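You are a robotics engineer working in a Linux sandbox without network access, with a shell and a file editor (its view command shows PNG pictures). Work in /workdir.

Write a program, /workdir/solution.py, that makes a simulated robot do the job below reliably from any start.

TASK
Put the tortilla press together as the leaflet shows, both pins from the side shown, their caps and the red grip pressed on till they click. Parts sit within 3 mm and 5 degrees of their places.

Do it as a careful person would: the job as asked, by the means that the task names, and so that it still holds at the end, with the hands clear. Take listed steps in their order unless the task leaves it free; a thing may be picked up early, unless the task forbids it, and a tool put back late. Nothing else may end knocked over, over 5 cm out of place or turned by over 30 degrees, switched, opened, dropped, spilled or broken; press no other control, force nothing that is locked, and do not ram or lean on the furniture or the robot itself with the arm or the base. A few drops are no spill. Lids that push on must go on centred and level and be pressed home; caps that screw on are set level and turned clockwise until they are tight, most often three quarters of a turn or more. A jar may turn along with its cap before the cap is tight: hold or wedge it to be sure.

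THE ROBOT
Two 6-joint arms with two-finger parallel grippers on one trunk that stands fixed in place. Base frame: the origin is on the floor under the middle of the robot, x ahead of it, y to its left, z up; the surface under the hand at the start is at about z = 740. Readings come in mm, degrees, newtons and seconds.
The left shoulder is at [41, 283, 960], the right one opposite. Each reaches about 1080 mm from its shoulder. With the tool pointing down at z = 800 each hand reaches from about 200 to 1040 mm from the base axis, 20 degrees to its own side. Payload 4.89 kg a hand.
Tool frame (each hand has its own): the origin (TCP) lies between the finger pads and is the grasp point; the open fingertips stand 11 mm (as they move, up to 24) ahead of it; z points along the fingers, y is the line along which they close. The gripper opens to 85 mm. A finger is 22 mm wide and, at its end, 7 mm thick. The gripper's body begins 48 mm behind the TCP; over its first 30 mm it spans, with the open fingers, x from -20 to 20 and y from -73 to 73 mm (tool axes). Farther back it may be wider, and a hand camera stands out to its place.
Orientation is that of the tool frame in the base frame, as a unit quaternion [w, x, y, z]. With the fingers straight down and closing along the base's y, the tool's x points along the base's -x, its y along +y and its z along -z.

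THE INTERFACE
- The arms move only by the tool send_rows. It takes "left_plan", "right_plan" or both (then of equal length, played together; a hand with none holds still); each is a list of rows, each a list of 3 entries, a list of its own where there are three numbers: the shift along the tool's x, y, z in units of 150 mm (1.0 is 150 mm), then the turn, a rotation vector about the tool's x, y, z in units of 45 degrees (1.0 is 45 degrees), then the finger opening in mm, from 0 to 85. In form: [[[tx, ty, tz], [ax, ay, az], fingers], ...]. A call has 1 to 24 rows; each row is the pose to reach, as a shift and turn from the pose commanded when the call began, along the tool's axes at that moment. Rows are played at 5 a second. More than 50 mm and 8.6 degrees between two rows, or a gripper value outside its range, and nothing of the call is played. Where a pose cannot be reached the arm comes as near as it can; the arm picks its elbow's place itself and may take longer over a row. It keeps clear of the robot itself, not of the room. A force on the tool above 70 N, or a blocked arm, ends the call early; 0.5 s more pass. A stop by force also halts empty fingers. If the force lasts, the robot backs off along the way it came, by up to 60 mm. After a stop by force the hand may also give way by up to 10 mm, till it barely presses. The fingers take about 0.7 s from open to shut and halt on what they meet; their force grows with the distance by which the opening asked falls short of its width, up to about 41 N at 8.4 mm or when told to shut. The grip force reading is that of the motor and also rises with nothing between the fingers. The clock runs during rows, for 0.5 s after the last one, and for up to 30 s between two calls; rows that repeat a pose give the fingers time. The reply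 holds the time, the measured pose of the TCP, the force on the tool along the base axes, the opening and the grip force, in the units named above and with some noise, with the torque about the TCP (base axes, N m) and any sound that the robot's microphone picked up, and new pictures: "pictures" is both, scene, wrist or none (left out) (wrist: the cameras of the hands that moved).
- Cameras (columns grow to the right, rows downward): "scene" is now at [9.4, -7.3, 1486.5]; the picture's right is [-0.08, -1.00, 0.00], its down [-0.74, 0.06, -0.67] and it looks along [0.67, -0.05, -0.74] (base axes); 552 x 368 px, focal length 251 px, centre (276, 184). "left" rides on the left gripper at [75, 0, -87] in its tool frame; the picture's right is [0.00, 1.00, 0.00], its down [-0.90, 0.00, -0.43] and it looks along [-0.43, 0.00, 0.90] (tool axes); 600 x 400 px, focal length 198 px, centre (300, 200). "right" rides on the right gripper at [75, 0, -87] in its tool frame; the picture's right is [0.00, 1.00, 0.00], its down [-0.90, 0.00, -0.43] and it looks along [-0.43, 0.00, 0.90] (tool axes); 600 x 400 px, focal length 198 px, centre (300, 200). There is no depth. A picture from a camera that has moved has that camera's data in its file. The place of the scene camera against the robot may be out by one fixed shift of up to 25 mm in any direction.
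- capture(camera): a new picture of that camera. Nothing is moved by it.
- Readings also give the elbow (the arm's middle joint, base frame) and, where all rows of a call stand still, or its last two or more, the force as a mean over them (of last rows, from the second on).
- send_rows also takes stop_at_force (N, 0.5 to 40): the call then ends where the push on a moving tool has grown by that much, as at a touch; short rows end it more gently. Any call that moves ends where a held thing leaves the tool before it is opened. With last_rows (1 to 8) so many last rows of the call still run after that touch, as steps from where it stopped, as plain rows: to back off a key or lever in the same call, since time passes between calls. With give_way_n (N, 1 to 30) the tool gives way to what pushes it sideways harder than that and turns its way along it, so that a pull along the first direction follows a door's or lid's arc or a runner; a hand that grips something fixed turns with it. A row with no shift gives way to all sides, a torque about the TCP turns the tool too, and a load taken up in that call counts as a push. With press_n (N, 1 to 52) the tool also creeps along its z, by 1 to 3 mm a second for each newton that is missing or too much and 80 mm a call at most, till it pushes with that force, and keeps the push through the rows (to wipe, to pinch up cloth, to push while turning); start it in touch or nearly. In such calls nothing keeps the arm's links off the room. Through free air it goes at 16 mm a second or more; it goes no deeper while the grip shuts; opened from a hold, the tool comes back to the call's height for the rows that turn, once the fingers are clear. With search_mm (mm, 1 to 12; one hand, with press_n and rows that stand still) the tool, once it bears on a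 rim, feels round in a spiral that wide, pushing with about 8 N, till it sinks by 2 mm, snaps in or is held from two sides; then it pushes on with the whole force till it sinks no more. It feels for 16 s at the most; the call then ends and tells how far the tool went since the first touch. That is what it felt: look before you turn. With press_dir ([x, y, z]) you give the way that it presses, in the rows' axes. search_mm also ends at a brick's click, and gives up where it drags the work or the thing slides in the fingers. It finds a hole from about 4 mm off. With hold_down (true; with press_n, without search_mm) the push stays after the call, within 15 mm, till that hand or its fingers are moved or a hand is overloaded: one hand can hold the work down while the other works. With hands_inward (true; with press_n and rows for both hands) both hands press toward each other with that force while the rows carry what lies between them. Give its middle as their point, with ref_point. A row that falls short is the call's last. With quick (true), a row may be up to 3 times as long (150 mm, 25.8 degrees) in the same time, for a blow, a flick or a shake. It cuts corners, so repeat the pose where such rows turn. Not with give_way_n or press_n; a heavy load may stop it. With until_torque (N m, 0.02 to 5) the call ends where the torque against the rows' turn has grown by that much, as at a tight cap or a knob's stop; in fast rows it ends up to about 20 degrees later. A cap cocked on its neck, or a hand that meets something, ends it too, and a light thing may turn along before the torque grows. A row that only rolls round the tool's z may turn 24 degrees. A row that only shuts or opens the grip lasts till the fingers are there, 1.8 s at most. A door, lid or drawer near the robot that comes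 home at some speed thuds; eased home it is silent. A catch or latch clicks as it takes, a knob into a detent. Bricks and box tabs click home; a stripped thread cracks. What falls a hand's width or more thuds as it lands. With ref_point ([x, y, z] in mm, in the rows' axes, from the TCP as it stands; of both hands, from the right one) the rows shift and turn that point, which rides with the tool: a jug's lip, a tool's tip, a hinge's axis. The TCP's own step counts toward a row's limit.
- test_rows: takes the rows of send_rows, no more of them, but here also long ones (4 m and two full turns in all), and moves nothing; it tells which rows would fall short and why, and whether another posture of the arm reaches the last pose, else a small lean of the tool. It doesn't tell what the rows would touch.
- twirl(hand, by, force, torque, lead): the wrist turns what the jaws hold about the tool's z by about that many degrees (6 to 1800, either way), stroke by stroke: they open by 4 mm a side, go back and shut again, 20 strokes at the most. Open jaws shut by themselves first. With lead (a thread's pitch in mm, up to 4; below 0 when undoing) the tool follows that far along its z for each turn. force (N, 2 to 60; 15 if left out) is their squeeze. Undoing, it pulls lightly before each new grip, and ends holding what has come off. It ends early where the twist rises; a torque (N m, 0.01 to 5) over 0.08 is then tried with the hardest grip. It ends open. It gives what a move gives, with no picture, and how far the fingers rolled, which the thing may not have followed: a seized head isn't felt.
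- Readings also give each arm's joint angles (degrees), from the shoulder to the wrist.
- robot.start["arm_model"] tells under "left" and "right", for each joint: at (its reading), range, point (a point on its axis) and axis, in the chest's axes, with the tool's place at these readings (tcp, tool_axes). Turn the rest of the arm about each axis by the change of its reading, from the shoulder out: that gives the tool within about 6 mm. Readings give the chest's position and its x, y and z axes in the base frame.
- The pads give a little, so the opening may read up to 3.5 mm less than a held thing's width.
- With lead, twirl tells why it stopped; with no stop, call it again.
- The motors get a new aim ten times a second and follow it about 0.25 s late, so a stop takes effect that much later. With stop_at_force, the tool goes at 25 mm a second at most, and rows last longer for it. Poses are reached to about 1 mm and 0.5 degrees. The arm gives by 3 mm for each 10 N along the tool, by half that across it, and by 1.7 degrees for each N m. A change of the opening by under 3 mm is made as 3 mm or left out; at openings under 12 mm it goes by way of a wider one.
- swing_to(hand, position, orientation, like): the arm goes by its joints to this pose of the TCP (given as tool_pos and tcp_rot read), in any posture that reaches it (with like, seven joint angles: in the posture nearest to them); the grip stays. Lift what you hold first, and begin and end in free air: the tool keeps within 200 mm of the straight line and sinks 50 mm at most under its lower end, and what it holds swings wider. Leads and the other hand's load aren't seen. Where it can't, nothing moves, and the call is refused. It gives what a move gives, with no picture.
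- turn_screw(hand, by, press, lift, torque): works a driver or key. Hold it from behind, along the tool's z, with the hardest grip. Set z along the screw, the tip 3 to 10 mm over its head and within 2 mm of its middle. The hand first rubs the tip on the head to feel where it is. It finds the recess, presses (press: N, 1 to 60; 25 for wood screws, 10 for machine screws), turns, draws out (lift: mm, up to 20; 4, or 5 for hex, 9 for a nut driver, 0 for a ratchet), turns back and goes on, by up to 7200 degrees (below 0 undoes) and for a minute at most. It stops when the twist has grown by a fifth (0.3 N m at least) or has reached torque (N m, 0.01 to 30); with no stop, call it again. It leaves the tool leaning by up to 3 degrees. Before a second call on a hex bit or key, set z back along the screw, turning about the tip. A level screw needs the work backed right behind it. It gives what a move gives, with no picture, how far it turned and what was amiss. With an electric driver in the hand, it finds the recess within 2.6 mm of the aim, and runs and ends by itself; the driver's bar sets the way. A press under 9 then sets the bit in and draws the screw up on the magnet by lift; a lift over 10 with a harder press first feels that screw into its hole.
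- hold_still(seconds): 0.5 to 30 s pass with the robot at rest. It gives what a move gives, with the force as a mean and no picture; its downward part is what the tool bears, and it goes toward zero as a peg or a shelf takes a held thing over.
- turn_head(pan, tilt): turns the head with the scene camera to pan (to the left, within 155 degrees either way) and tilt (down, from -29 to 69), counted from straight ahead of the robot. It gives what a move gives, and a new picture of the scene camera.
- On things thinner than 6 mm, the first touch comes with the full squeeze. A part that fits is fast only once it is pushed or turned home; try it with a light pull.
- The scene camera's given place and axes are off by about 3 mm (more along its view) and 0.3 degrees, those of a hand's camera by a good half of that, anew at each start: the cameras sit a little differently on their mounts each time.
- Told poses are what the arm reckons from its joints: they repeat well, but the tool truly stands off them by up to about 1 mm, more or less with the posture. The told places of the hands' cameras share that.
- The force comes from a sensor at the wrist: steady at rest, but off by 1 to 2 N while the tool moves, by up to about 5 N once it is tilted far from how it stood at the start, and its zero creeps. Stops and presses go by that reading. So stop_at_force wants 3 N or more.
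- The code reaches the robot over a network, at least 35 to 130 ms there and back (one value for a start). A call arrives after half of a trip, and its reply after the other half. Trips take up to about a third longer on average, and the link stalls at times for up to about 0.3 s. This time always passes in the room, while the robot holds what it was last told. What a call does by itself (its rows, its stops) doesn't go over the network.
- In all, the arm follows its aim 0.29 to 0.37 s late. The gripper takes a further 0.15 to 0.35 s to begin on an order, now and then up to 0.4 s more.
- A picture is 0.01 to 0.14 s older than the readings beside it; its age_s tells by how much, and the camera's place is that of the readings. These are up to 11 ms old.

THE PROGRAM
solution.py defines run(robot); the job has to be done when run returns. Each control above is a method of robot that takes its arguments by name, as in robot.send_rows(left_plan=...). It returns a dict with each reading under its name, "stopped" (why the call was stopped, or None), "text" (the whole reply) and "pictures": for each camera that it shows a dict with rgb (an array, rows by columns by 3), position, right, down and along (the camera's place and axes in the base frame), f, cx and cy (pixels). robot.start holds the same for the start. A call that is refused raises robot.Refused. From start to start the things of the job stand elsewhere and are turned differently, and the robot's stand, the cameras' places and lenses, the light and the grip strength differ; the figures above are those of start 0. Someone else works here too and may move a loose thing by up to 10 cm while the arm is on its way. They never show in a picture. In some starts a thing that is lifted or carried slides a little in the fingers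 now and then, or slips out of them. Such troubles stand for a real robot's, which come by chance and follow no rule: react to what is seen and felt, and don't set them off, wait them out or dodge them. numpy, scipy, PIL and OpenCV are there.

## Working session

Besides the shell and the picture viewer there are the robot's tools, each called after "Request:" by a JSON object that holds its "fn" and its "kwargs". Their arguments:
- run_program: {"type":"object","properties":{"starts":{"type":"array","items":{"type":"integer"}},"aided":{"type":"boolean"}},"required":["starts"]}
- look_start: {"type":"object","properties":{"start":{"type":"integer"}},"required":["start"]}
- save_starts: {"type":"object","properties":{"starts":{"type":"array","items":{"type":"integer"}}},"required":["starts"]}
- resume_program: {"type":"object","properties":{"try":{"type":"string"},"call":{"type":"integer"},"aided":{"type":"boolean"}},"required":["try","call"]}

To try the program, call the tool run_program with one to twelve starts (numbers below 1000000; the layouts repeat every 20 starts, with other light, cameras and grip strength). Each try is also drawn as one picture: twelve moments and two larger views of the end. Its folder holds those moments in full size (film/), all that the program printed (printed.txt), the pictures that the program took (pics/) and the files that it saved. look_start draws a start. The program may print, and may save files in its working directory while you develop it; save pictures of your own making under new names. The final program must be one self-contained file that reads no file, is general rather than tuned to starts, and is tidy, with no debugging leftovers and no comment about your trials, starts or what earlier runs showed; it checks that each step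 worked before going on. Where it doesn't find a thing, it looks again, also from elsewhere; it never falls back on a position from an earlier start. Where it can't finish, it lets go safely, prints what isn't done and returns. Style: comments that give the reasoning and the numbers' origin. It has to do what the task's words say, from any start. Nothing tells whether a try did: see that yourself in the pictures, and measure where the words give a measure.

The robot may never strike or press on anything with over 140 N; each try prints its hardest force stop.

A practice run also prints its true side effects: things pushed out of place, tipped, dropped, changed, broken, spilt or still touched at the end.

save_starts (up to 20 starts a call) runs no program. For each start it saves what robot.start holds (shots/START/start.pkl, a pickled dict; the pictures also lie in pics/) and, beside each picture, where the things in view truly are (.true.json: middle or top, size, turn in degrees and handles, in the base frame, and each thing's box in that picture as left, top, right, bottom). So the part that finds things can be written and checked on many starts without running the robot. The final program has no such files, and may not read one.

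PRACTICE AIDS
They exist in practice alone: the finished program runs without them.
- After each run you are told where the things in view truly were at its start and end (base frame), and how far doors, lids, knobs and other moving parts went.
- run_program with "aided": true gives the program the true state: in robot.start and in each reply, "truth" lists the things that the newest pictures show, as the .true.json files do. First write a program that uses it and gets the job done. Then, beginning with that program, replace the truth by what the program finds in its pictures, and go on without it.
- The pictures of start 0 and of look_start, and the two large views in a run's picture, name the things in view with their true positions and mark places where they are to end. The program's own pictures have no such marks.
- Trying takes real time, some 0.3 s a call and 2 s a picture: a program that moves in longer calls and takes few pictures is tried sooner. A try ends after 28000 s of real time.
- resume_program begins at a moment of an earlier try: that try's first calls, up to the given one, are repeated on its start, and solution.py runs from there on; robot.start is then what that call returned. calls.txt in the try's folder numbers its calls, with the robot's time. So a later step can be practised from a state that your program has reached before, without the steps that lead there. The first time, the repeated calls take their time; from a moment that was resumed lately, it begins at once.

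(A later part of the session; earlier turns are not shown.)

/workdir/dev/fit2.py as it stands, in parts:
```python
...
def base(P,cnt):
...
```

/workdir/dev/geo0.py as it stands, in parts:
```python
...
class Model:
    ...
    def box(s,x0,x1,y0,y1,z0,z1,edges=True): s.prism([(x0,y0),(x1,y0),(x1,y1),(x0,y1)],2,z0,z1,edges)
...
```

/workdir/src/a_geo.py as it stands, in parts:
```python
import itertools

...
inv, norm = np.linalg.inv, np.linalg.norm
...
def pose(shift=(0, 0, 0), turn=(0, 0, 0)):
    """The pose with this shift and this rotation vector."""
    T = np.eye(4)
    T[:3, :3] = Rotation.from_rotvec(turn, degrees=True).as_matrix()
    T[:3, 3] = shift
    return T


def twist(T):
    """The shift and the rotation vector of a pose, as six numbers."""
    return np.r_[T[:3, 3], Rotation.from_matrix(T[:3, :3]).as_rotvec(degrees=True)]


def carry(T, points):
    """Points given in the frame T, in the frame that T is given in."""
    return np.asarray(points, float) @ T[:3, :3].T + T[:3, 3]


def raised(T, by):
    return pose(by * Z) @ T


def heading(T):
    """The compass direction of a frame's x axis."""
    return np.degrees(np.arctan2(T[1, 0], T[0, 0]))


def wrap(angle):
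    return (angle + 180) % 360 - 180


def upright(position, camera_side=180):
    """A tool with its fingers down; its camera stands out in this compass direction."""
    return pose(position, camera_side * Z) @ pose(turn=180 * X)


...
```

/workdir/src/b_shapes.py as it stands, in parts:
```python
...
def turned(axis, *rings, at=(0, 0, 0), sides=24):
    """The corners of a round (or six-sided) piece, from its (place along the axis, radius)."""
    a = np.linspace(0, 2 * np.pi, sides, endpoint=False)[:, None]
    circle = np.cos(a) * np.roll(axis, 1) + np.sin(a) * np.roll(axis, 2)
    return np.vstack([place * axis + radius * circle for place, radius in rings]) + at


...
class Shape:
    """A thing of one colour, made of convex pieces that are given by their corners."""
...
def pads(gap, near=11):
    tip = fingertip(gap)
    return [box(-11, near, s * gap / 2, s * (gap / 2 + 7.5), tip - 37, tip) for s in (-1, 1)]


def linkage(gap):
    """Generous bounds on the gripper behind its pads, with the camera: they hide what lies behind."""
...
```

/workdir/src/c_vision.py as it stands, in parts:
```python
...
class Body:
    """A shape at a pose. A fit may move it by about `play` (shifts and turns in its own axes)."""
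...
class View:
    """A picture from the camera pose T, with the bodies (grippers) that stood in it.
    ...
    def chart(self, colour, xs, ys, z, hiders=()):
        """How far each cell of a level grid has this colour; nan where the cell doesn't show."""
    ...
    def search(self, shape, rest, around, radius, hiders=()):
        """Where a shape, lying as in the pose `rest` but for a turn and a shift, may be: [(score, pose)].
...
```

View /workdir/tmp/a.png

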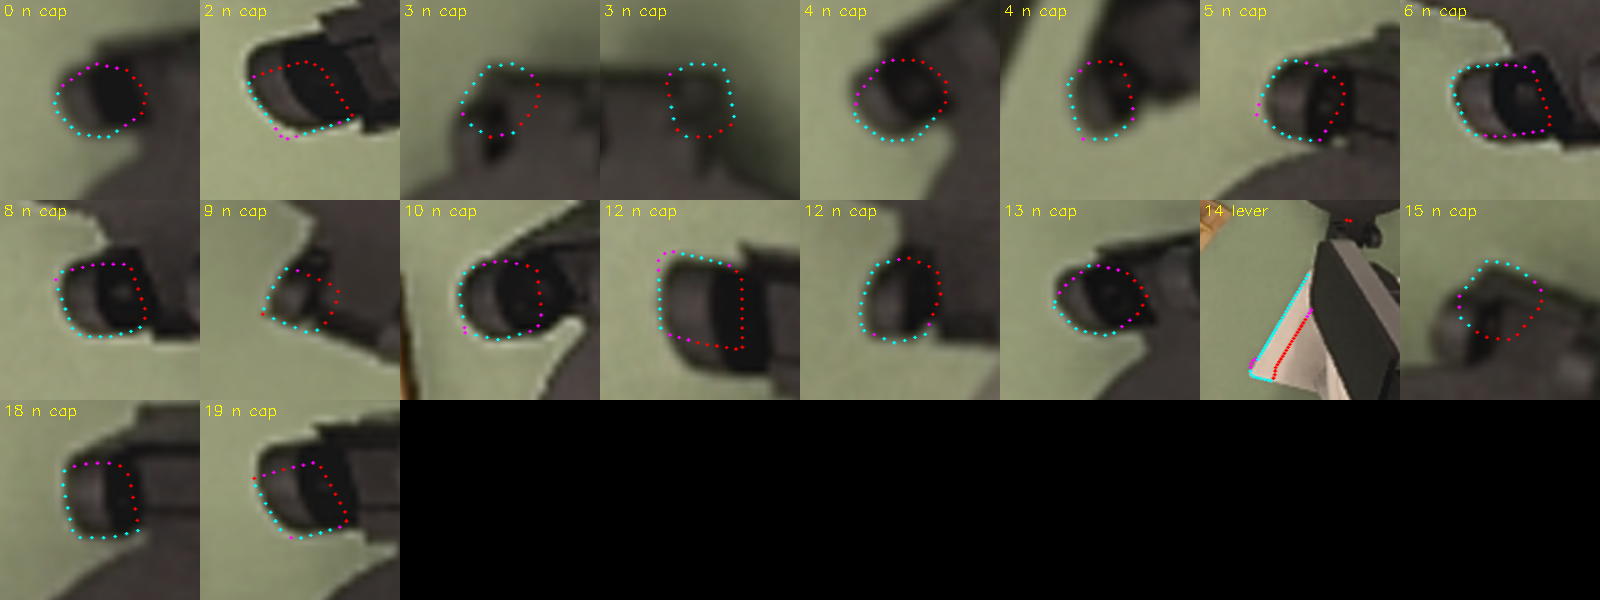

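```bash
cd /workdir; cat > src/d_hand.py <<'E'
# ------------------------------------------------------------------ moving

class Trouble(Exception):
    """A step did not go as it should; it may be tried again."""


class Hand:
    """One arm with its gripper and its camera."""

    def __init__(self, robot, side):
        self.robot, self.side, self.other = robot, side, None
        self.outward = 1 if side == "left" else -1
        self.read(robot.start)
        self.aim, self.opening = self.T, 85       # what was last asked of it
        self.part = self.held = self.source = None    # what it holds, its pose in the tool, where it lay
        self.clicked = False
        picture, camera = robot.start["pictures"][side], np.eye(4)
        axes = np.transpose([picture[k] for k in ("right", "down", "along")])
        camera[:3] = np.c_[Rotation.from_matrix(axes).as_matrix(), picture["position"]]
        self.mount = inv(self.T) @ camera

    def read(self, reply):
        self.T = pose(reply[self.side + "_tool_pos"])
        self.T[:3, :3] = Rotation.from_quat(np.roll(reply[self.side + "_tcp_rot"], -1)).as_matrix()
        self.force, self.gap = np.array(reply[self.side + "_ft_force"]), reply[self.side + "_finger_gap"]

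    def gripper(self):
        return Body(Shape("black", *pads(self.gap), *linkage(self.gap)), self.T)

    def picture(self):
        return self.robot.capture(camera=self.side)["pictures"][self.side]

    def look(self, play=None):
        return View(self.picture(), self.T @ self.mount, [self.gripper(), self.other.gripper()], play)

    def calibrate(self):
        """Find how the camera sits on its mount (some 2 mm off) from where the open pads show."""
        view = View(self.picture(), self.mount, [Body(Shape("any", *linkage(self.gap)), np.eye(4))],
                    play=(3, 3, 3, 0.15, 0.15, 0.15))
        # The pads' rounded corners show as if they ended at x = 8.5.
        body = Body(Shape("any", *pads(self.gap, near=8.5)), np.eye(4))
        fit([body], [view])
        return body.match, view.T

    def arm(self, T):
        """The arm's compass direction and its stretch for a tool pose (arm_model: the first joint
        stands at x = 60, y = 420 to its side, and the wrist 134 mm inward of the arm's plane)."""
        x, y = carry(T, -242 * Z)[:2] - (60, 420 * self.outward)
        stretch = np.hypot(x, y)
        return np.degrees(np.arctan2(y, x) + self.outward * np.arcsin(min(134 / stretch, 1))), stretch

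    def wrist(self, T):
        """The last joint's turn from the middle of its range of 175 degrees either way."""
        return wrap(heading(T) - 180 - self.arm(T)[0])

    def route(self, goals, step):
        """Poses through the goals, close enough for rows; the wrist never turns through its stop."""
        poses = [self.aim]
        for goal in goals:
            start = poses[-1]
            spin = self.wrist(goal) - self.wrist(start) + self.arm(goal)[0] - self.arm(start)[0]
            lean = twist(inv(pose(turn=spin * Z) @ start) @ goal)[3:]
            shift = goal[:3, 3] - start[:3, 3]
            count = int(max(norm(shift) / step, (abs(spin) + norm(lean)) / 8)) + 1
            for t in np.arange(1, count + 1) / count:
                poses.append(pose(turn=t * spin * Z) @ start @ pose(turn=t * lean))
                poses[-1][:3, 3] = start[:3, 3] + t * shift
        return poses[1:] + poses[-1:]

    def move(self, *goals, step=40, touch=None):
        """Go through the goals. With `touch` (N) go slowly, and stop where the force grows by that much."""
        stopped = play({self: self.route(goals, 8 if touch else step)}, touch)
        if not stopped:
            miss = twist(inv(self.aim) @ self.T)
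            if norm(miss[:3]) > 6 or norm(miss[3:]) > 4:
                raise Trouble(f"the {self.side} hand did not get where it should")
            # After a stop the commanded pose is known only roughly; each reading at rest narrows it down.
            self.aim = self.aim @ pose(0.4 * miss[:3], 0.4 * miss[3:])
        return stopped

    def travel(self, goal, height, opening=None):
        """Up to this height at least, across, and down to the goal."""
        self.opening = self.opening if opening is None else opening
        height = max(height, goal[2, 3])
        self.move(raised(self.aim, max(height - self.aim[2, 3], 0)), raised(goal, height - goal[2, 3]), goal)

    def grip(self, opening):
        self.opening, self.part = opening, None
        play({self: [self.aim] * 4})


def play(paths, touch=None):
    """Send the hands along their poses together. Tells whether a touch ended it."""
    length = max(map(len, paths.values()))
    paths = {hand: path + path[-1:] * (length - len(path)) for hand, path in paths.items()}
    first = next(iter(paths))
    for begin in range(0, length, 24):
        request = {"stop_at_force": touch} if touch else {}
        for hand, path in paths.items():
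            twists = [twist(inv(hand.aim) @ T) for T in path[begin:begin + 24]]
            request[hand.side + "_plan"] = [[list(t[:3] / 150), list(t[3:] / 45), hand.opening] for t in twists]
        reply = first.robot.send_rows(**request)
        for hand in (first, first.other):
            hand.read(reply)
            hand.clicked |= any(line.startswith("heard") and ("snap" in line or "click" in line)
                                for line in reply["text"].splitlines())
        for hand, path in paths.items():
            hand.aim = hand.T if reply["stopped"] else path[:begin + 24][-1]
        for hand in (first, first.other):
            if hand.part and hand.gap < hand.part.widths[0] - 2:
                name, hand.part = hand.part.name, None
                raise Trouble(f"the {name} slipped out of the fingers")
        if reply["stopped"]:
            if touch and "as much as was asked" in reply["stopped"]:
                return True
            raise Trouble(reply["stopped"])
    return False


E
cat > src/e_job.py <<'E'
# ------------------------------------------------------------------ the job

class Part:
    """A loose part: the hand that takes it, the tool's poses on it (in the part's frame), the least and
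    greatest finger gap on it, and its poses at rest (over the table, but for a turn about the vertical)."""

    def __init__(self, name, shape, side, grasps, widths, rests):
        self.name, self.shape, self.side = name, shape, side
        self.grasps, self.widths, self.rests = grasps, widths, rests
        self.middle = (np.vstack(shape.pieces).min(0) + np.vstack(shape.pieces).max(0)) / 2
        self.six_sided = widths[0] != widths[1]


# With the TCP 18 mm over a part's axis the fingertips end 6 mm under it, clear of what it lies on.
# The pin is held well back on its head, so that the fingers don't meet the fork before it is home.
THE_BASE = Part("base", BASE, "left", [], (44, 44), [pose()])
THE_PLATE = Part("plate", PLATE, "left", [upright((0, 0, 31), 270), upright((0, 0, 31), 90)], (12, 12), [pose()])
THE_LEVER = Part("lever", LEVER, "right", [upright((0, -87, 18), 270)], (16, 16), [pose(22 * Z), pose(10 * Z, X)])
THE_PIN = Part("pin", PIN, "right", [upright((12, 0, 18), 180)], (16, 18.5), [pose(15 * Z), pose(8 * Z, -5 * Y)])
THE_CAP = Part("cap", CAP, "left", [upright((5, 0, 17.5), 0)], (16, 18.5), [pose(8 * Z)])
THE_GRIP = Part("grip", GRIP, "right", [upright((5, 0, 18), 0)], (23, 26.6), [pose(11.5 * Z)])

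CRUISE = 115        # TCP over the table on the way: what it holds then clears the tall fork (68 mm)


def level(T):
    """A frame rolled about its x axis till its y axis is level: round parts fit in any roll."""
    return T @ pose(turn=-np.degrees(np.arctan2(T[2, 1], T[2, 2])) * X)


def pusher(T, lean):
    """The tool that pushes with its shut fingertips on the origin of T, along T's -x.

    It leans back, out of the other hand's way; its camera is then on top and looks along the push.
    """
    return T @ pose(turn=lean * Y) @ upright((0, 0, 0), 180) @ pose((-9.5, 0, -22.5))


class Job:
    def __init__(self, robot):
        self.left, self.right = Hand(robot, "left"), Hand(robot, "right")
        self.left.other, self.right.other = self.right, self.left
        self.hands = {"left": self.left, "right": self.right}
        self.table = 740.0      # as told; the first fit of the base refines it
        self.base = None        # the base's pose as last seen
        self.mounted = {}       # by name: (part, its seat in the base's frame)
        self.overview = []
        self.surveys = 0

    # ---- looking

    def travel(self, hand, goal, opening=None):
        hand.travel(goal, self.table + CRUISE, opening)

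    def park(self, hand):
        self.travel(hand, upright((480, 340 * hand.outward, self.table + 200)))

    def calibrate(self):
        """Calibrate each camera, with the pads in front of bare table."""
        for hand in self.hands.values():
            results = []
            for x, y, side in ((380, 200, 180), (380, 330, 180), (420, 250, 180 + 90 * hand.outward)):
                self.travel(hand, upright((x, y * hand.outward, self.table + 130), side), 85)
                results.append(hand.calibrate())
                if results[-1][0] > 0.8:
                    break
            match, mount = max(results, key=lambda r: r[0])
            if match < 0.5:
                raise Trouble(f"the {hand.side} camera does not show its fingers")
            hand.mount = mount

    def survey(self):
        """Picture the whole table from above the leaflet's top, each time from other places."""
        x, y = ((0, 0), (-70, 90), (-120, -70))[self.surveys % 3]
        self.surveys += 1
        self.overview = []
        for ahead in (490, 760):
            for hand in self.hands.values():
                self.travel(hand, upright((ahead + x, (210 + y) * hand.outward, self.table + 290)), 85)
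            self.overview += [hand.look() for hand in self.hands.values()]

    def press(self, slack=1.5):
        """The base and what is on it, by name, each with the play that it has."""
        if self.base is None:
            return {}
        bodies = {"base": Body(BASE, self.base, (slack, slack, 1, 0.1, 0.1, slack / 2))}
        for name, (part, seat) in self.mounted.items():
            play = (3, 1.5, 1, 15, 1.5, 2) if part.six_sided else (2, 2, 1, 0.3, 0.3, 2)
            bodies[name] = Body(part.shape, self.base @ seat, play)
        return bodies

    def refine(self, part, guess, views, turns):
        """The best fit of a part near a guess, out of its ways of resting and these turns about its middle."""
        others = [Body(b.shape, b.T) for b in self.press().values()] if part is not THE_BASE else []
        middle, bodies = carry(guess, part.middle), []
        for rest, turn in itertools.product(part.rests, turns):
            T = pose(self.table * Z, (heading(guess) + turn) * Z) @ rest
            # Along the line of sight the outline stays where it is.
            ray, shift = middle - views[-1].T[:3, 3], middle - carry(T, part.middle)
            bodies.append(Body(part.shape, pose(shift - ray * shift[2] / ray[2]) @ T, (8, 8, 1.5, 0.5, 0.5, 15)))
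            fit([bodies[-1], *others], views, 6)
        return max(bodies, key=lambda b: b.match)

    def recognise(self, part, view, around, radius):
        """The likeliest pose of a part in a view, with its merit (search score and match, up to 2)."""
        found = [(0, None)]
        hiders = self.press().values() if part is not THE_BASE else ()
        turns = range(0, 360, 45) if part is THE_CAP else (0, 180) if part in (THE_BASE, THE_GRIP) else (0,)
        for score, T in view.search(part.shape, raised(part.rests[0], self.table), around, radius, hiders):
            if score > 0.3 and self.hands[part.side].arm(upright(carry(T, part.middle)))[1] < 1100:
                body = self.refine(part, T, [view], turns)
                found.append((score + body.match, body.T))
        return max(found, key=lambda f: f[0])

    def spot(self, part):
        """Roughly where a part lies, by the overview."""
        merit, T = max((self.recognise(part, view, view.T[:3, 3] + 130 * X, 330) for view in self.overview),
                       key=lambda f: f[0])
        if merit < 0.9:
            raise Trouble(f"no {part.name} is in sight")
        return T

    def inspect(self, hand):
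        """Look down on both forks and fit the whole press."""
        self.park(hand.other)
        views = []
        for y in (15, 135):
            self.travel(hand, self.base @ upright((0, y, CRUISE + 10), 270), 85)
            views.append(hand.look((0.3, 0.3, 0.3, 0.05, 0.05, 0.05)))
        bodies = self.press(slack=8)
        fit(list(bodies.values()), views, 14)
        if bodies["base"].match < 0.4:
            raise Trouble("the base is not where it was")
        self.base = bodies["base"].T
        return bodies

    def faults(self, bodies, name):
        """By how much the ends of a mounted part are off their places, along the base's axes."""
        part, seat = self.mounted[name]
        corners = np.vstack(part.shape.pieces)
        along = X if part.six_sided else Y
        ends = [(corners @ along).min() * along, (corners @ along).max() * along]
        return carry(inv(self.base) @ bodies[name].T, ends) - carry(seat, ends)

    # ---- the base

    def find_base(self):
        T = self.spot(THE_BASE)
        views = [view for view in self.overview if abs(view.T[1, 3] - T[1, 3]) < 450]
        bodies = [Body(BASE, T @ pose(turn=turn * Z), (10, 10, 5, 0.1, 0.1, 10)) for turn in (0, 180)]
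        for body in bodies:
            fit([body], views, 5)
        self.base = max(bodies, key=lambda b: b.match).T
        self.table = self.base[2, 3]

    def clearance(self):
        """A function that tells how far points on the table lie from all things but the base."""
        xs, ys = np.arange(200, 1000, 4.), np.arange(-400, 400, 4.)
        shadow = Body(Shape("black", turned(Z, (0, 95), (23, 95)), box(-34, 34, -126, 128, 0, 70)), self.base)
        charts = [view.chart("any", xs, ys, self.table, [shadow]) for view in self.overview]
        taken = np.fmin.reduce(charts)
        local = carry(inv(self.base), np.stack(np.meshgrid(xs, ys, [self.table], indexing="ij"), -1)[:, :, 0])
        taken = np.where(np.isnan(taken), norm(local, axis=-1) > 200, taken > 0.6)
        distance = 4 * ndimage.distance_transform_edt(~ndimage.binary_opening(taken, np.ones((2, 2))))
        return lambda p: ndimage.map_coordinates(distance, [(p[..., 0] - xs[0]) / 4, (p[..., 1] - ys[0]) / 4], order=1)

    def plan_drag(self):
        """Where to put the base: a straight slide and a turn on the spot that keep it best clear of all."""
        clear = self.clearance()
        # Circles that cover the base with the fingers on a fork, and the hands' lanes to the low fork.
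        body = np.array([[0, 0, 0, 83], [0, -95, 0, 36], [0, 97, 0, 36]])
        lanes = np.array([[x, -99, 0, 20] for x in (-100, -60, 60, 100, 125)])
        room = lambda T, circles: (clear(carry(T, circles[:, :3])) - circles[:, 3]).min()
        turn = wrap(-90 - heading(self.base))
        plans = []
        for x, y in itertools.product(range(460, 641, 15), range(-75, 76, 15)):
            shift = np.r_[(x, y) - self.base[:2, 3], 0]
            slide = min(room(pose(t * shift) @ self.base, body) + 20 * (1 - t) for t in np.linspace(0.15, 1, 10))
            spin = min(room(pose(shift) @ self.base @ pose(turn=t * turn * Z), body) for t in np.linspace(0, 1, 13))
            work = room(pose((x, y, self.table), -90 * Z), np.vstack([body, lanes]))
            plans.append((min(slide, spin, work, 30) + min(work, 60) / 5 - np.hypot(x - 540, y) / 30, shift))
        return max(plans, key=lambda p: p[0])[1], turn

    def place_base(self):
        """Slide the base (2 kg, nothing to lift it by) in front of the robot, with the tall fork away from it.

        There the right hand reaches the pins' side of both forks, and the left hand the caps' side.
        """
        self.find_base()
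        shift, turn = self.plan_drag()
        hole = min((LOW, TALL), key=lambda h: carry(self.base, h)[0])
        ways = []
        for hand, side, way in itertools.product(self.hands.values(), (90, 270), (turn, turn - 360 * np.sign(turn))):
            grasp = upright(hole, side)
            path = [self.base @ grasp] + [pose(shift) @ self.base @ pose(turn=t * way * Z) @ grasp
                                          for t in np.linspace(0, 1, int(abs(way) / 4) + 2)]
            wrist = np.abs(np.unwrap([hand.wrist(T) for T in path], period=360)).max()
            stretch = max(hand.arm(T)[1] for T in path)
            ways.append((100 * (max(wrist - 168, 0) + max(stretch - 880, 0)) + abs(way) + wrist / 3, hand, grasp, path))
        _, hand, grasp, path = min(ways, key=lambda w: w[0])
        self.park(hand.other)
        self.travel(hand, raised(path[0], self.table + CRUISE + 15 - path[0][2, 3]), 85)
        body = self.refine(THE_BASE, self.base, [hand.look()], (0, 180))
        if body.match < 0.4 or norm(twist(inv(self.base) @ body.T)) > 12:
            raise Trouble("the base is not where it was")
        path = [T @ inv(path[0]) @ body.T @ grasp for T in path]
        hand.opening = 66
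        hand.move(raised(path[0], 45))
        if hand.move(path[0], touch=6):
            raise Trouble("the fingers met something at the base's fork")
        hand.grip(0)
        if abs(hand.gap - 44) > 4:
            raise Trouble("the fingers missed the base's fork")
        hand.move(*path[1:], step=12)
        hand.grip(66)
        self.base = pose((*(hand.T @ inv(grasp))[:2, 3], self.table), heading(hand.T @ inv(grasp)) * Z)
        self.inspect(self.left)
        if abs(wrap(heading(self.base) + 90)) > 15:
            raise Trouble("the base did not follow the hand")

    # ---- taking and laying down

    def grasp_on(self, hand, part, T):
        """The part's grasp that suits the wrist, and the tool's pose for it."""
        grasp = min(part.grasps, key=lambda g: abs(hand.wrist(T @ g)) > 165)
        wrist = hand.wrist(T @ grasp)
        # Short of the wrist's stop the closing fingers turn the part the rest of the way.
        return grasp, T @ grasp @ pose(turn=(wrist - np.clip(wrist, -171, 171)) * Z)

    def take(self, part, T=None):
        """Find a part, look at it closely and pick it up."""
        hand = self.hands[part.side]
        self.park(hand.other)
        opening = part.widths[1] + 16
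        views = []
        if T is None:
            around = carry(self.spot(part), part.middle)
            self.travel(hand, upright((around[0], around[1], self.table + 150)), 85)
            views.append(hand.look())
            merit, T = self.recognise(part, views[0], around, 110)
            if merit < 0.9:
                raise Trouble(f"the {part.name} is not where it was")
            for _ in range(3):
                tool = self.grasp_on(hand, part, T)[1]
                self.travel(hand, raised(tool, 45), 60)
                views.append(hand.look((0.3, 0.3, 0.3, 0.05, 0.05, 0.05)))
                turns = range(0, 360, 90) if part is THE_CAP else (0, 180) if part is THE_GRIP else (0,)
                body = self.refine(part, T, views, turns)
                change, T = twist(inv(T) @ body.T), body.T
                if body.match < 0.35:
                    raise Trouble(f"the {part.name} is not where it was")
                if norm(change[:3]) < 8 and norm(change[3:]) < 20:
                    break
        grasp, tool = self.grasp_on(hand, part, T)
        hand.opening = opening
        hand.move(raised(tool, 28))
        if hand.move(tool, touch=5) and hand.T[2, 3] - tool[2, 3] > 2.5:
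            raise Trouble(f"the fingers met something at the {part.name}")
        hand.grip(0)
        if not part.widths[0] - 1.5 < hand.gap < part.widths[1] + 1.5:
            raise Trouble(f"the fingers missed the {part.name}")
        hand.part, hand.held, hand.source = part, inv(grasp), T
        return hand

    def let_go(self, hand):
        hand.grip(min(hand.gap + 12, 85))
        hand.move(raised(hand.aim, 30), step=15)

    def recover(self):
        """Lay what is held back where it came from, open the fingers and lift the hands."""
        for hand in self.hands.values():
            if hand.part:
                tool = hand.source @ inv(hand.held)
                self.travel(hand, raised(tool, 25))
                hand.move(raised(tool, -8), touch=4)
            if hand.opening == 0 and hand.gap > 5:
                self.let_go(hand)
            self.park(hand)

    # ---- putting together

    def sight(self, hand, watched):
        """Measure how the part lies in the fingers, and the press beside it in the same pictures.

        The hand's own camera looks down on both; the other one, if it watches, adds the heights.
        """
        part = hand.part
        views = [hand.look()] + ([hand.other.look((1.5, 1.5, 1.5, 0.15, 0.15, 0.15))] if watched else [])
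        bodies = self.press()
        # A six-sided part is taken across its corners; a smaller gap tells that it has rolled onto its flats.
        roll = pose(turn=30 * X * (part.six_sided and hand.gap < np.mean(part.widths)))
        axes = np.abs(hand.held[:3, :3].T)
        play = np.r_[axes @ (4, 0.4, 4), axes @ (8 if part.six_sided else 0.5, 5, 0.8)]
        fixed = [Body(b.shape, b.T) for b in bodies.values()]
        tries = []
        for x, z in ((0, 0), (0, -6), (0, 6), (-7, 0), (7, 0)):
            tries.append(Body(part.shape, hand.T @ pose((x, 0, z)) @ hand.held @ roll, play))
            fit([tries[-1], *fixed], [copy.copy(view) for view in views])
            if tries[-1].match > 0.75:
                break
        held = max(tries, key=lambda b: b.match)
        fit([held, *bodies.values()], views, 5)
        if held.match < 0.3:
            raise Trouble(f"the {part.name} does not lie in the fingers as it should")
        if bodies["base"].match < 0.25:
            raise Trouble("the base is not where it was")
        self.base = bodies["base"].T
        hand.held = inv(hand.T) @ (level(held.T) if part.six_sided else held.T)
        return bodies, roll

    def lay_in(self, part, seat):
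        """Lay the plate or the lever on the press with its eye between a fork's cheeks."""
        T = None
        for _ in range(4):
            hand = self.take(part, T)
            for _ in range(3):
                # 28 mm up, the eye is just over the cheeks.
                self.travel(hand, raised(self.base @ seat @ inv(hand.held), 28))
                self.sight(hand, watched=False)
                tool = self.base @ seat @ inv(hand.held)
                hand.move(raised(tool, 26))
                hand.move(raised(tool, -4), touch=4)
                if hand.T[2, 3] - tool[2, 3] < 5:
                    break
            else:
                raise Trouble(f"the {part.name}'s eye does not enter the fork")
            self.let_go(hand)
            self.mounted[part.name] = part, seat
            bodies = self.inspect(hand)
            faults = np.abs(self.faults(bodies, part.name)).max(0)
            if bodies[part.name].match > 0.3 and (faults < (2, 1.3, 3)).all():
                return
            del self.mounted[part.name]
            T = bodies[part.name].T
        raise Trouble(f"the {part.name} does not lie right")

    def slide_in(self, hand, onto, seat, way, short, watched=True):
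        """Slide the held pin, cap or grip along its axis to its seat, given in the frame of the body `onto`.

        It starts `way` mm out, and has gone in if it is stopped no more than `short` mm from the seat.
        """
        part = hand.part
        target = self.press()[onto].T
        for _ in range(4):
            tool = lambda out: level(target @ seat) @ pose(out * X) @ inv(hand.held)
            if norm(hand.T[:3, 3] - tool(way)[:3, 3]) > 20:
                self.travel(hand, tool(way))
            bodies, roll = self.sight(hand, watched)
            target = level(bodies[onto].T) if onto.startswith("pin") else bodies[onto].T
            watching = hand.other.aim
            if part is THE_PIN:      # the camera would meet the watching hand
                hand.other.move(watching @ pose(-110 * Z))
            hand.move(tool(way - 5))
            hand.move(tool(0), touch=6)
            if (inv(tool(0)) @ hand.T)[:3, 3] @ hand.held[:3, 0] < short:
                return roll
            hand.move(tool(way), step=10)
            hand.other.move(watching)
        raise Trouble(f"the {part.name} does not go on")

    def squeeze(self, contacts):
        """Push from both sides with the shut fingertips till it clicks. The base would slide at 7 N.

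        The arms give by 3 mm for each 10 N, so each step adds 5 N; a push fit takes 45 N at most.
        """
        hands = list(contacts)
        ways = {hand: -T[:3, 0] for hand, T in contacts.items()}
        starts, rest = {hand: hand.aim for hand in hands}, {hand: hand.force for hand in hands}
        for step in np.arange(1.5, 28, 1.5):
            if hands[0].clicked or max((rest[hand] - hand.force) @ ways[hand] for hand in hands) > 54:
                break
            play({hand: [pose(step * ways[hand]) @ starts[hand]] * 2 for hand in hands})
        play({hand: hand.route([pose(-8 * ways[hand]) @ starts[hand]], 4) for hand in hands})

    def pin(self, name, hole):
        seat = pose(hole + 22 * X)
        hand = self.take(THE_PIN)
        self.travel(hand.other, pusher(self.base @ pose(hole - 50 * X, 180 * Z), 50), 0)
        roll = self.slide_in(hand, "base", seat, 55 + 20, 8)
        self.let_go(hand)
        self.mounted[name] = THE_PIN, seat @ roll

    def cap(self, name, pin, hole):
        seat = pose(hole - 31 * X, 180 * Z)
        hand = self.take(THE_CAP)
        head = self.base @ pose(hole + 39 * X)
        self.travel(hand.other, pusher(head @ pose(15 * X), 50), 0)
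        hand.other.move(pusher(head, 50), touch=4)
        hand.clicked = False
        roll = self.slide_in(hand, pin, pose(-53 * X, 180 * Z), 11 + 16, 5)
        self.let_go(hand)
        self.mounted[name] = THE_CAP, seat @ roll
        end = self.base @ seat @ pose(8.5 * X)
        self.travel(hand, pusher(end @ pose(15 * X), 50), 0)
        hand.move(pusher(end, 50), touch=4)
        self.squeeze({hand: end, hand.other: head})

    def grip(self):
        seat = pose(-200 * Y, -90 * Z)
        hand = self.take(THE_GRIP)
        self.travel(hand.other, pusher(self.base @ pose(TALL + (-75, -245, 0), 180 * Z), 50), 0)
        hand.clicked = False
        roll = self.slide_in(hand, "lever", seat, 50 + 15, 25)
        self.let_go(hand)
        self.mounted["grip"] = THE_GRIP, pose(TALL) @ seat @ roll
        post, end = self.base @ pose((0, 115, 48), 90 * Z), self.base @ pose(TALL) @ seat @ pose(35 * X)
        for hand, T, out in ((self.left, post, 12), (self.right, end, 35)):
            self.travel(hand, pusher(T @ pose(out * X), 15), 0)
            hand.move(pusher(T, 15), touch=4)
        self.squeeze({self.right: end, self.left: post})

    def centre(self, part):
        """The hinges have play, 2.5 degrees either way: closing the fingers on a part sets it straight."""
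        hand = self.hands[part.side]
        for _ in range(3):
            bodies = self.inspect(hand)
            if np.abs(self.faults(bodies, part.name)[:, 0]).max() < 2:
                return
            tool = self.base @ self.mounted[part.name][1] @ part.grasps[0]
            self.travel(hand, raised(tool, 30), 40)
            hand.move(tool, touch=5)
            hand.grip(0)
            self.let_go(hand)


def run(robot):
    job = Job(robot)
    steps = [("cameras", job.calibrate), ("survey", job.survey), ("base", job.place_base),
             ("plate", lambda: job.lay_in(THE_PLATE, pose(23 * Z))),
             ("pin 1", lambda: job.pin("pin 1", LOW)), ("cap 1", lambda: job.cap("cap 1", "pin 1", LOW)),
             ("centre plate", lambda: job.centre(THE_PLATE)),
             ("lever", lambda: job.lay_in(THE_LEVER, pose(TALL))),
             ("pin 2", lambda: job.pin("pin 2", TALL)), ("cap 2", lambda: job.cap("cap 2", "pin 2", TALL)),
             ("grip", job.grip), ("centre lever", lambda: job.centre(THE_LEVER))]
    for name, step in steps:
        for attempt in range(4):
            try:
                print("==", name)
                step()
                break
            except Trouble as trouble:
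                print(f"{name}: {trouble}")
                job.recover()
                job.survey()
        else:
            print("not done:", name)
            break
    job.recover()
E
sed -i 's/^import itertools/import copy\nimport itertools/' src/a_geo.py
cat > dev/wrap.py <<'E'


# ---- development wrapper (not part of the final program)
import pickle, sys, traceback
np.set_printoptions(precision=1, suppress=True, linewidth=200)
_n = [0]; _truth = {}; _clock = [0]
_KEY = {id(BASE): ('press base', [0, 1, 34]), id(PLATE): ('press plate', [0, -13, 13.5]), id(LEVER): ('press lever', [0, -102.5, 0]),
        id(PIN): ('hinge pin', [-19, 0, 0]), id(CAP): ('pin cap', [0, 0, 0]), id(GRIP): ('lever grip', [0, 0, 0])}
class _Robot:
    def __init__(s, r): s.r = r; s.start = r.start; s.Refused = r.Refused
    def capture(s, camera):
        r = s.r.capture(camera=camera); _n[0] += 1
        p = r['pictures'][camera]; p['n'] = _n[0]; p['truth'] = r.get('truth') or []
        cv2.imwrite('v%03d.png' % _n[0], p['rgb'][..., ::-1])
        return r
    def send_rows(s, **k):
        r = s.r.send_rows(**k); _clock[0] = r['clock']
        extra = [l for l in r['text'].split('\n') if not l.startswith(('left_', 'right_', 'chest', 'head pan', 'clock', 'stopped in row')) and 'joints allow' not in l]
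        who = sys._getframe(2).f_code.co_name
        if r['stopped'] or extra or k.get('stop_at_force') or who in ('grip', 'squeeze'):
            print('   %.0fs' % r['clock'], sys._getframe(3).f_code.co_name if who in ('move', 'grip') else who, *['%s %s F %s gap %s' % (h[0], np.array(r[h + '_tool_pos']), np.array(r[h + '_ft_force']), r[h + '_finger_gap']) for h in ('left', 'right') if h + '_plan' in k],
                  'TOUCH' if r['stopped'] and 'as was asked;' in r['stopped'] else (r['stopped'] or ''), extra or '')
        return r
_vinit = View.__init__
def _v(s, picture, *a, **k):
    _vinit(s, picture, *a, **k); s.n = picture.get('n'); s.truth = picture.get('truth', [])
View.__init__ = _v
def _cmp(b, views):
    if id(b.shape) not in _KEY: return ''
    name, c0 = _KEY[id(b.shape)]; c = carry(b.T, c0)
    ts = [t for v in views for t in v.truth if t['name'] == name]
    if not ts: return '%s %.2f at %s' % (name.split()[-1], b.match, c)
    t = min(ts[::-1], key=lambda t: norm(c - t['centre']))
    return '%s %.2f e %s %.1f t%d' % (name.split()[-1], b.match, c - t['centre'], wrap(heading(b.T) - t['yaw']), t['tilt'])
_fit = fit; _last = [None]; _log = []
def _sh(b): return _KEY[id(b.shape)][0] if id(b.shape) in _KEY else (b.shape.colour, b.shape.pieces)
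def fit(bodies, views, reach=8):
    rec = dict(who=[sys._getframe(i).f_code.co_name for i in (1, 2)], reach=reach, bodies=[[_sh(b), b.T, b.play] for b in bodies],
               views=[[v.n, v.T, v.play, [(_sh(h), h.T) for h in v.hiders], v.f] for v in views])
    _fit(bodies, views, reach); _last[0] = (bodies, views)
    rec['after'] = [(b.T, b.match) for b in bodies]; rec['vafter'] = [v.T for v in views]; rec['truth'] = [v.truth for v in views]; _log.append(rec)
    if rec['who'][0] in ('inspect', 'find_base') or rec['who'][0] == 'sight' and reach == 5:
        print('  fit', len(_log) - 1, rec['who'][0], [v.n for v in views], ' | '.join(_cmp(b, views) for b in bodies))
_refine = Job.refine
def _r(s, part, guess, views, turns):
    k = len(_log); b = _refine(s, part, guess, views, turns)
    if sys._getframe(1).f_code.co_name != 'recognise':
        print('  refine', k, [v.n for v in views], _cmp(b, views), np.array([100 * r['after'][0][1] for r in _log[k:]]).astype(int))
    return b
Job.refine = _r
_rec = Job.recognise
def _rc(s, part, view, around, radius):
    m, T = _rec(s, part, view, around, radius)
    if radius < 200 or m > .7: print('  recognise', view.n, '%.2f' % m, '' if T is None else _cmp(Body(part.shape, T), [view]))
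    return m, T
Job.recognise = _rc
_sight = Job.sight
def _s(s, hand, *a, **k):
    r = _sight(s, hand, *a, **k); print('  slid', min((twist(hand.held @ g) for g in hand.part.grasps), key=norm), 'gap', hand.gap); return r
Job.sight = _s
_cal = Hand.calibrate
def _c(s):
    r = _cal(s); print('  mount', s.side, '%.2f' % r[0], r[1][:3, 3]); return r
Hand.calibrate = _c
_faults = Job.faults
def _f(s, b, n):
    r = _faults(s, b, n); print('  faults', n, r.ravel()); return r
Job.faults = _f
_run = run
def run(robot):
    try: _run(_Robot(robot))
    except Exception: traceback.print_exc(file=sys.stdout)
    finally: pickle.dump(_log, open('fits.pkl', 'wb'))
E
cat > build.sh <<'E'
#!/bin/bash
cd /workdir
cat src/*.py > solution.py
[ "$1" = final ] || cat dev/wrap.py >> solution.py
python -m py_compile solution.py && wc -l solution.py
E
chmod +x build.sh; ./build.sh
cat > tmp/t5.py <<'E'
exec(open('/workdir/solution.py').read().split('# ---- development')[0])
import sys;sys.path.insert(0,'dev');from data import start
np.set_printoptions(precision=1,suppress=True)
class R: pass
r=R();r.start=start(0)[0];j=Job(r)
B=pose([540,0,740],-90*Z)
for T in (pusher(B@pose(LOW+39*X),50),pusher(B@pose(LOW-39*X,180*Z),50),pusher(B@pose((0,115,48),90*Z),15),pusher(B@pose((0,-134,57),-90*Z),15)):
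    print(T[:3].T.ravel(),heading(T),j.left.wrist(T),j.right.wrist(T))
print(j.left.wrist(j.left.T),r.start['left_joint angles'])
E
python tmp/t5.py
```

```text
955 solution.py
[ -0.    0.6   0.8   1.    0.   -0.   -0.    0.8  -0.6 441.  -62.3 780.2] 90.0 -39.746910328918204 -95.63956479061814
[ -0.   -0.6   0.8  -1.    0.   -0.   -0.   -0.8  -0.6 441.   62.3 780.2] -90.00000000000001 95.63956479061812 39.746910328918204
[ -1.    0.    0.3   0.    1.    0.   -0.3   0.   -1.  670.    0.  807.3] 180.0 22.252573304236876 -22.252573304236876
[  1.    0.    0.3   0.   -1.    0.    0.3  -0.   -1.  391.   -0.  816.3] 1.8180205450073033e-14 -138.17311807807573 138.1731180780758
7.937973414860522 [7.9, 9.8, 0.0, 91.1, 100.9, 90.0, 7.9]
```

```bash
cd /workdir && ls -la . src dev runs | head -100 && cat build.sh && wc -l src/*.py dev/*.py
```

```text
.:
total 100
drwxr-xr-x 10 agent agent  4096 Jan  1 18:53 .
drwxr-xr-x 22 root  root   4096 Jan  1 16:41 ..
drwxr-xr-x  2 agent agent  4096 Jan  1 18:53 __pycache__
-rwxr-xr-x  1 agent agent   156 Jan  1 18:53 build.sh
drwxr-xr-x  2 agent agent  4096 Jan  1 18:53 dev
-rw-r--r--  1 agent agent  2252 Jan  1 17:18 lib0.py
drwxr-xr-x  2 agent agent  4096 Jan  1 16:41 pics
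drwxr-xr-x 12 agent agent  4096 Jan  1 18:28 runs
drwxr-xr-x 22 agent agent  4096 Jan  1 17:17 shots
-rw-r--r--  1 agent agent 49486 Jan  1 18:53 solution.py
drwxr-xr-x  2 agent agent  4096 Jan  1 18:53 src
drwxr-xr-x  3 agent agent  4096 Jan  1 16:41 start0
drwxr-xr-x  2 agent agent  4096 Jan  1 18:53 tmp

dev:
total 52
drwxr-xr-x  2 agent agent 4096 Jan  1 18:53 .
drwxr-xr-x 10 agent agent 4096 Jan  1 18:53 ..
-rw-r--r--  1 agent agent  796 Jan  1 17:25 P0.pkl
-rw-r--r--  1 agent agent 2451 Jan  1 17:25 P1.pkl
-rw-r--r--  1 agent agent  306 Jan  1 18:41 data.py
-rw-r--r--  1 agent agent 3622 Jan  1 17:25 fit2.py
-rw-r--r--  1 agent agent 3868 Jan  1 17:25 fitdims.py
-rw-r--r--  1 agent agent 4227 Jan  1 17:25 geo0.py
-rw-r--r--  1 agent agent 3722 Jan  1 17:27 mot0.py
-rw-r--r--  1 agent agent 1784 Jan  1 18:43 vt.py
-rw-r--r--  1 agent agent 4220 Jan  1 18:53 wrap.py

runs:
total 48
drwxr-xr-x 12 agent agent 4096 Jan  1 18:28 .
drwxr-xr-x 10 agent agent 4096 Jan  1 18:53 ..
drwxr-xr-x  3 agent agent 4096 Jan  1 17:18 002_start7
drwxr-xr-x  4 agent agent 4096 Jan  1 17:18 003_start0
drwxr-xr-x  4 agent agent 4096 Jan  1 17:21 004_start0
drwxr-xr-x  4 agent agent 4096 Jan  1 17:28 005_start0
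drwxr-xr-x  4 agent agent 4096 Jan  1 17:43 006_start0
drwxr-xr-x  4 agent agent 4096 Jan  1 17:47 007_start0
drwxr-xr-x  4 agent agent 4096 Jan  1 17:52 008_start0
drwxr-xr-x  4 agent agent 4096 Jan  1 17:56 009_start0
drwxr-xr-x  4 agent agent 4096 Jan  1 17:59 010_start0
drwxr-xr-x  4 agent agent 4096 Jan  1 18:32 011_start0

src:
total 60
drwxr-xr-x  2 agent agent  4096 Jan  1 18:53 .
drwxr-xr-x 10 agent agent  4096 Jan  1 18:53 ..
-rw-r--r--  1 agent agent  1453 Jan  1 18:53 a_geo.py
-rw-r--r--  1 agent agent  4081 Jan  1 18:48 b_shapes.py
-rw-r--r--  1 agent agent 11110 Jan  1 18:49 c_vision.py
-rw-r--r--  1 agent agent  5915 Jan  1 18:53 d_hand.py
-rw-r--r--  1 agent agent 22707 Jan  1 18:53 e_job.py
#!/bin/bash
cd /workdir
cat src/*.py > solution.py
[ "$1" = final ] || cat dev/wrap.py >> solution.py
python -m py_compile solution.py && wc -l solution.py
   56 src/a_geo.py
   78 src/b_shapes.py
  181 src/c_vision.py
  119 src/d_hand.py
  448 src/e_job.py
    6 dev/data.py
   58 dev/fit2.py
   63 dev/fitdims.py
   77 dev/geo0.py
   65 dev/mot0.py
   29 dev/vt.py
   73 dev/wrap.py
 1253 total
```

```bash
cd /workdir && cat src/a_geo.py src/b_shapes.py
```

```text
import copy
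import itertools

import cv2
import numpy as np
from scipy import ndimage
from scipy.spatial import ConvexHull
from scipy.spatial.transform import Rotation

X, Y, Z = np.eye(3)
inv, norm = np.linalg.inv, np.linalg.norm


# ------------------------------------------------------------------ poses
# A pose is a 4 x 4 matrix. Lengths are in mm, angles in degrees, forces in N.

def pose(shift=(0, 0, 0), turn=(0, 0, 0)):
    """The pose with this shift and this rotation vector."""
    T = np.eye(4)
    T[:3, :3] = Rotation.from_rotvec(turn, degrees=True).as_matrix()
    T[:3, 3] = shift
    return T


def twist(T):
    """The shift and the rotation vector of a pose, as six numbers."""
    return np.r_[T[:3, 3], Rotation.from_matrix(T[:3, :3]).as_rotvec(degrees=True)]


def carry(T, points):
    """Points given in the frame T, in the frame that T is given in."""
    return np.asarray(points, float) @ T[:3, :3].T + T[:3, 3]


def raised(T, by):
    return pose(by * Z) @ T


def heading(T):
    """The compass direction of a frame's x axis."""
    return np.degrees(np.arctan2(T[1, 0], T[0, 0]))


def wrap(angle):
    return (angle + 180) % 360 - 180


def upright(position, camera_side=180):
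    """A tool with its fingers down; its camera stands out in this compass direction."""
    return pose(position, camera_side * Z) @ pose(turn=180 * X)


def ramp(value, zero, one):
    return np.clip((value - zero) / (one - zero), 0, 1)


# ------------------------------------------------------------------ shapes
# Sizes were measured on close pictures of the parts and with the fingers.

def box(x0, x1, y0, y1, z0, z1):
    return np.array(list(itertools.product((x0, x1), (y0, y1), (z0, z1))), float)


def turned(axis, *rings, at=(0, 0, 0), sides=24):
    """The corners of a round (or six-sided) piece, from its (place along the axis, radius)."""
    a = np.linspace(0, 2 * np.pi, sides, endpoint=False)[:, None]
    circle = np.cos(a) * np.roll(axis, 1) + np.sin(a) * np.roll(axis, 2)
    return np.vstack([place * axis + radius * circle for place, radius in rings]) + at


def lug(x0, x1, y, z):
    """One cheek of a fork: a post with a round top about the pin's hole."""
    return np.vstack([turned(X, (x0, 11), (x1, 11), at=(0, y, z)), box(x0, x1, y - 11, y + 11, 20, z)])


class Shape:
    """A thing of one colour, made of convex pieces that are given by their corners."""

    def __init__(self, colour, *pieces):
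        self.colour, self.pieces = colour, pieces
        self.faces = [np.unique(ConvexHull(p).equations.round(6), axis=0) for p in pieces]

    def hit(self, eye, rays):
        """At which multiple of each ray from the eye it meets the shape (inf: nowhere)."""
        first = np.full(len(rays), np.inf)
        for faces in self.faces:
            slope = rays @ faces[:, :3].T + 1e-12
            t = -(faces[:, :3] @ eye + faces[:, 3]) / slope
            enter, leave = np.where(slope < 0, t, 0).max(1), np.where(slope > 0, t, np.inf).min(1)
            first = np.where(enter < leave, np.minimum(first, enter), first)
        return first


# The base's frame lies on the table under the disc's middle, with y toward the tall fork.
# The leaflet has both pins go in from its +x side.
LOW, TALL = np.array([0, -99, 33.]), np.array([0, 101, 57.])    # the forks' holes
BASE = Shape("black", turned(Z, (18, 83), (23, 83), sides=64), box(-22, 22, -114, 116, 18, 23),
             *[lug(x, x + 10, *hole[1:]) for x in (-22, 12) for hole in (LOW, TALL)],
             box(-12, 12, -113, -110, 20, 31), box(-12, 12, 111, 115, 20, 55), box(-12, 12, 89, 112, 20, 47))
# The plate's frame lies under its disc's middle, with the eye toward -y.
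PLATE = Shape("grey", turned(Z, (0, 83), (3.5, 83), sides=64),
              np.array([[x, y, z] for x in (-6, 6) for y, z in
                        ((-92, 3), (-92, 14), (-20, 27), (60, 27), (82, 10), (82, 3))]),
              turned(X, (-11, 10), (11, 10), at=(0, -99, 10)))
# The lever's frame lies in its eye, with the bar and the spigot toward -y.
LEVER = Shape("grey", turned(X, (-11, 10), (11, 10)), box(-8, 8, -165, 0, -7, 7), turned(Y, (-215, 6), (-165, 6)))
# Pin, cap and grip lie along x, with the head or the closed end toward +x. The pin's frame lies
# under its head, the others' in their middle.
PIN = Shape("brass", turned(X, (0, 9.24), (15, 9.24), (17, 7.5), sides=6), turned(X, (-55, 1.5), (-53, 3), (0, 3)))
CAP = Shape("black", turned(X, (-8.5, 9.24), (6.5, 9.24), (8.5, 7.3), sides=6))
GRIP = Shape("red", turned(X, (-35, 13.3), (32, 13.3), (35, 10), sides=6))


def fingertip(gap):
    """How far the fingertips stand ahead of the TCP: 11 mm open, 24 mm shut, on the links' arc."""
    return np.sqrt(57 ** 2 - (gap / 2 - 6) ** 2) - 33


def pads(gap, near=11):
    tip = fingertip(gap)
    return [box(-11, near, s * gap / 2, s * (gap / 2 + 7.5), tip - 37, tip) for s in (-1, 1)]


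def linkage(gap):
    """Generous bounds on the gripper behind its pads, with the camera: they hide what lies behind."""
    tip, g = fingertip(gap), gap / 2
    return [np.vstack([box(-11, 11, s * (g + 3), s * (g + 13), tip - 9, tip - 8),
                       box(-15, 15, s * (g + 1), s * (g + 24), tip - 50, tip - 35)]) for s in (-1, 1)] + [
        np.vstack([box(-20, 20, s * (g - 1), s * (g + 27), tip - 50, tip - 42),
                   box(-20, 20, s * 5, s * 73, -80, -60)]) for s in (-1, 1)] + [
        np.vstack([box(-21, 21, -40, 40, -50, -48), box(-40, 40, -45, 45, -250, -85)]),
        box(40, 100, -25, 25, -135, -100)]
```

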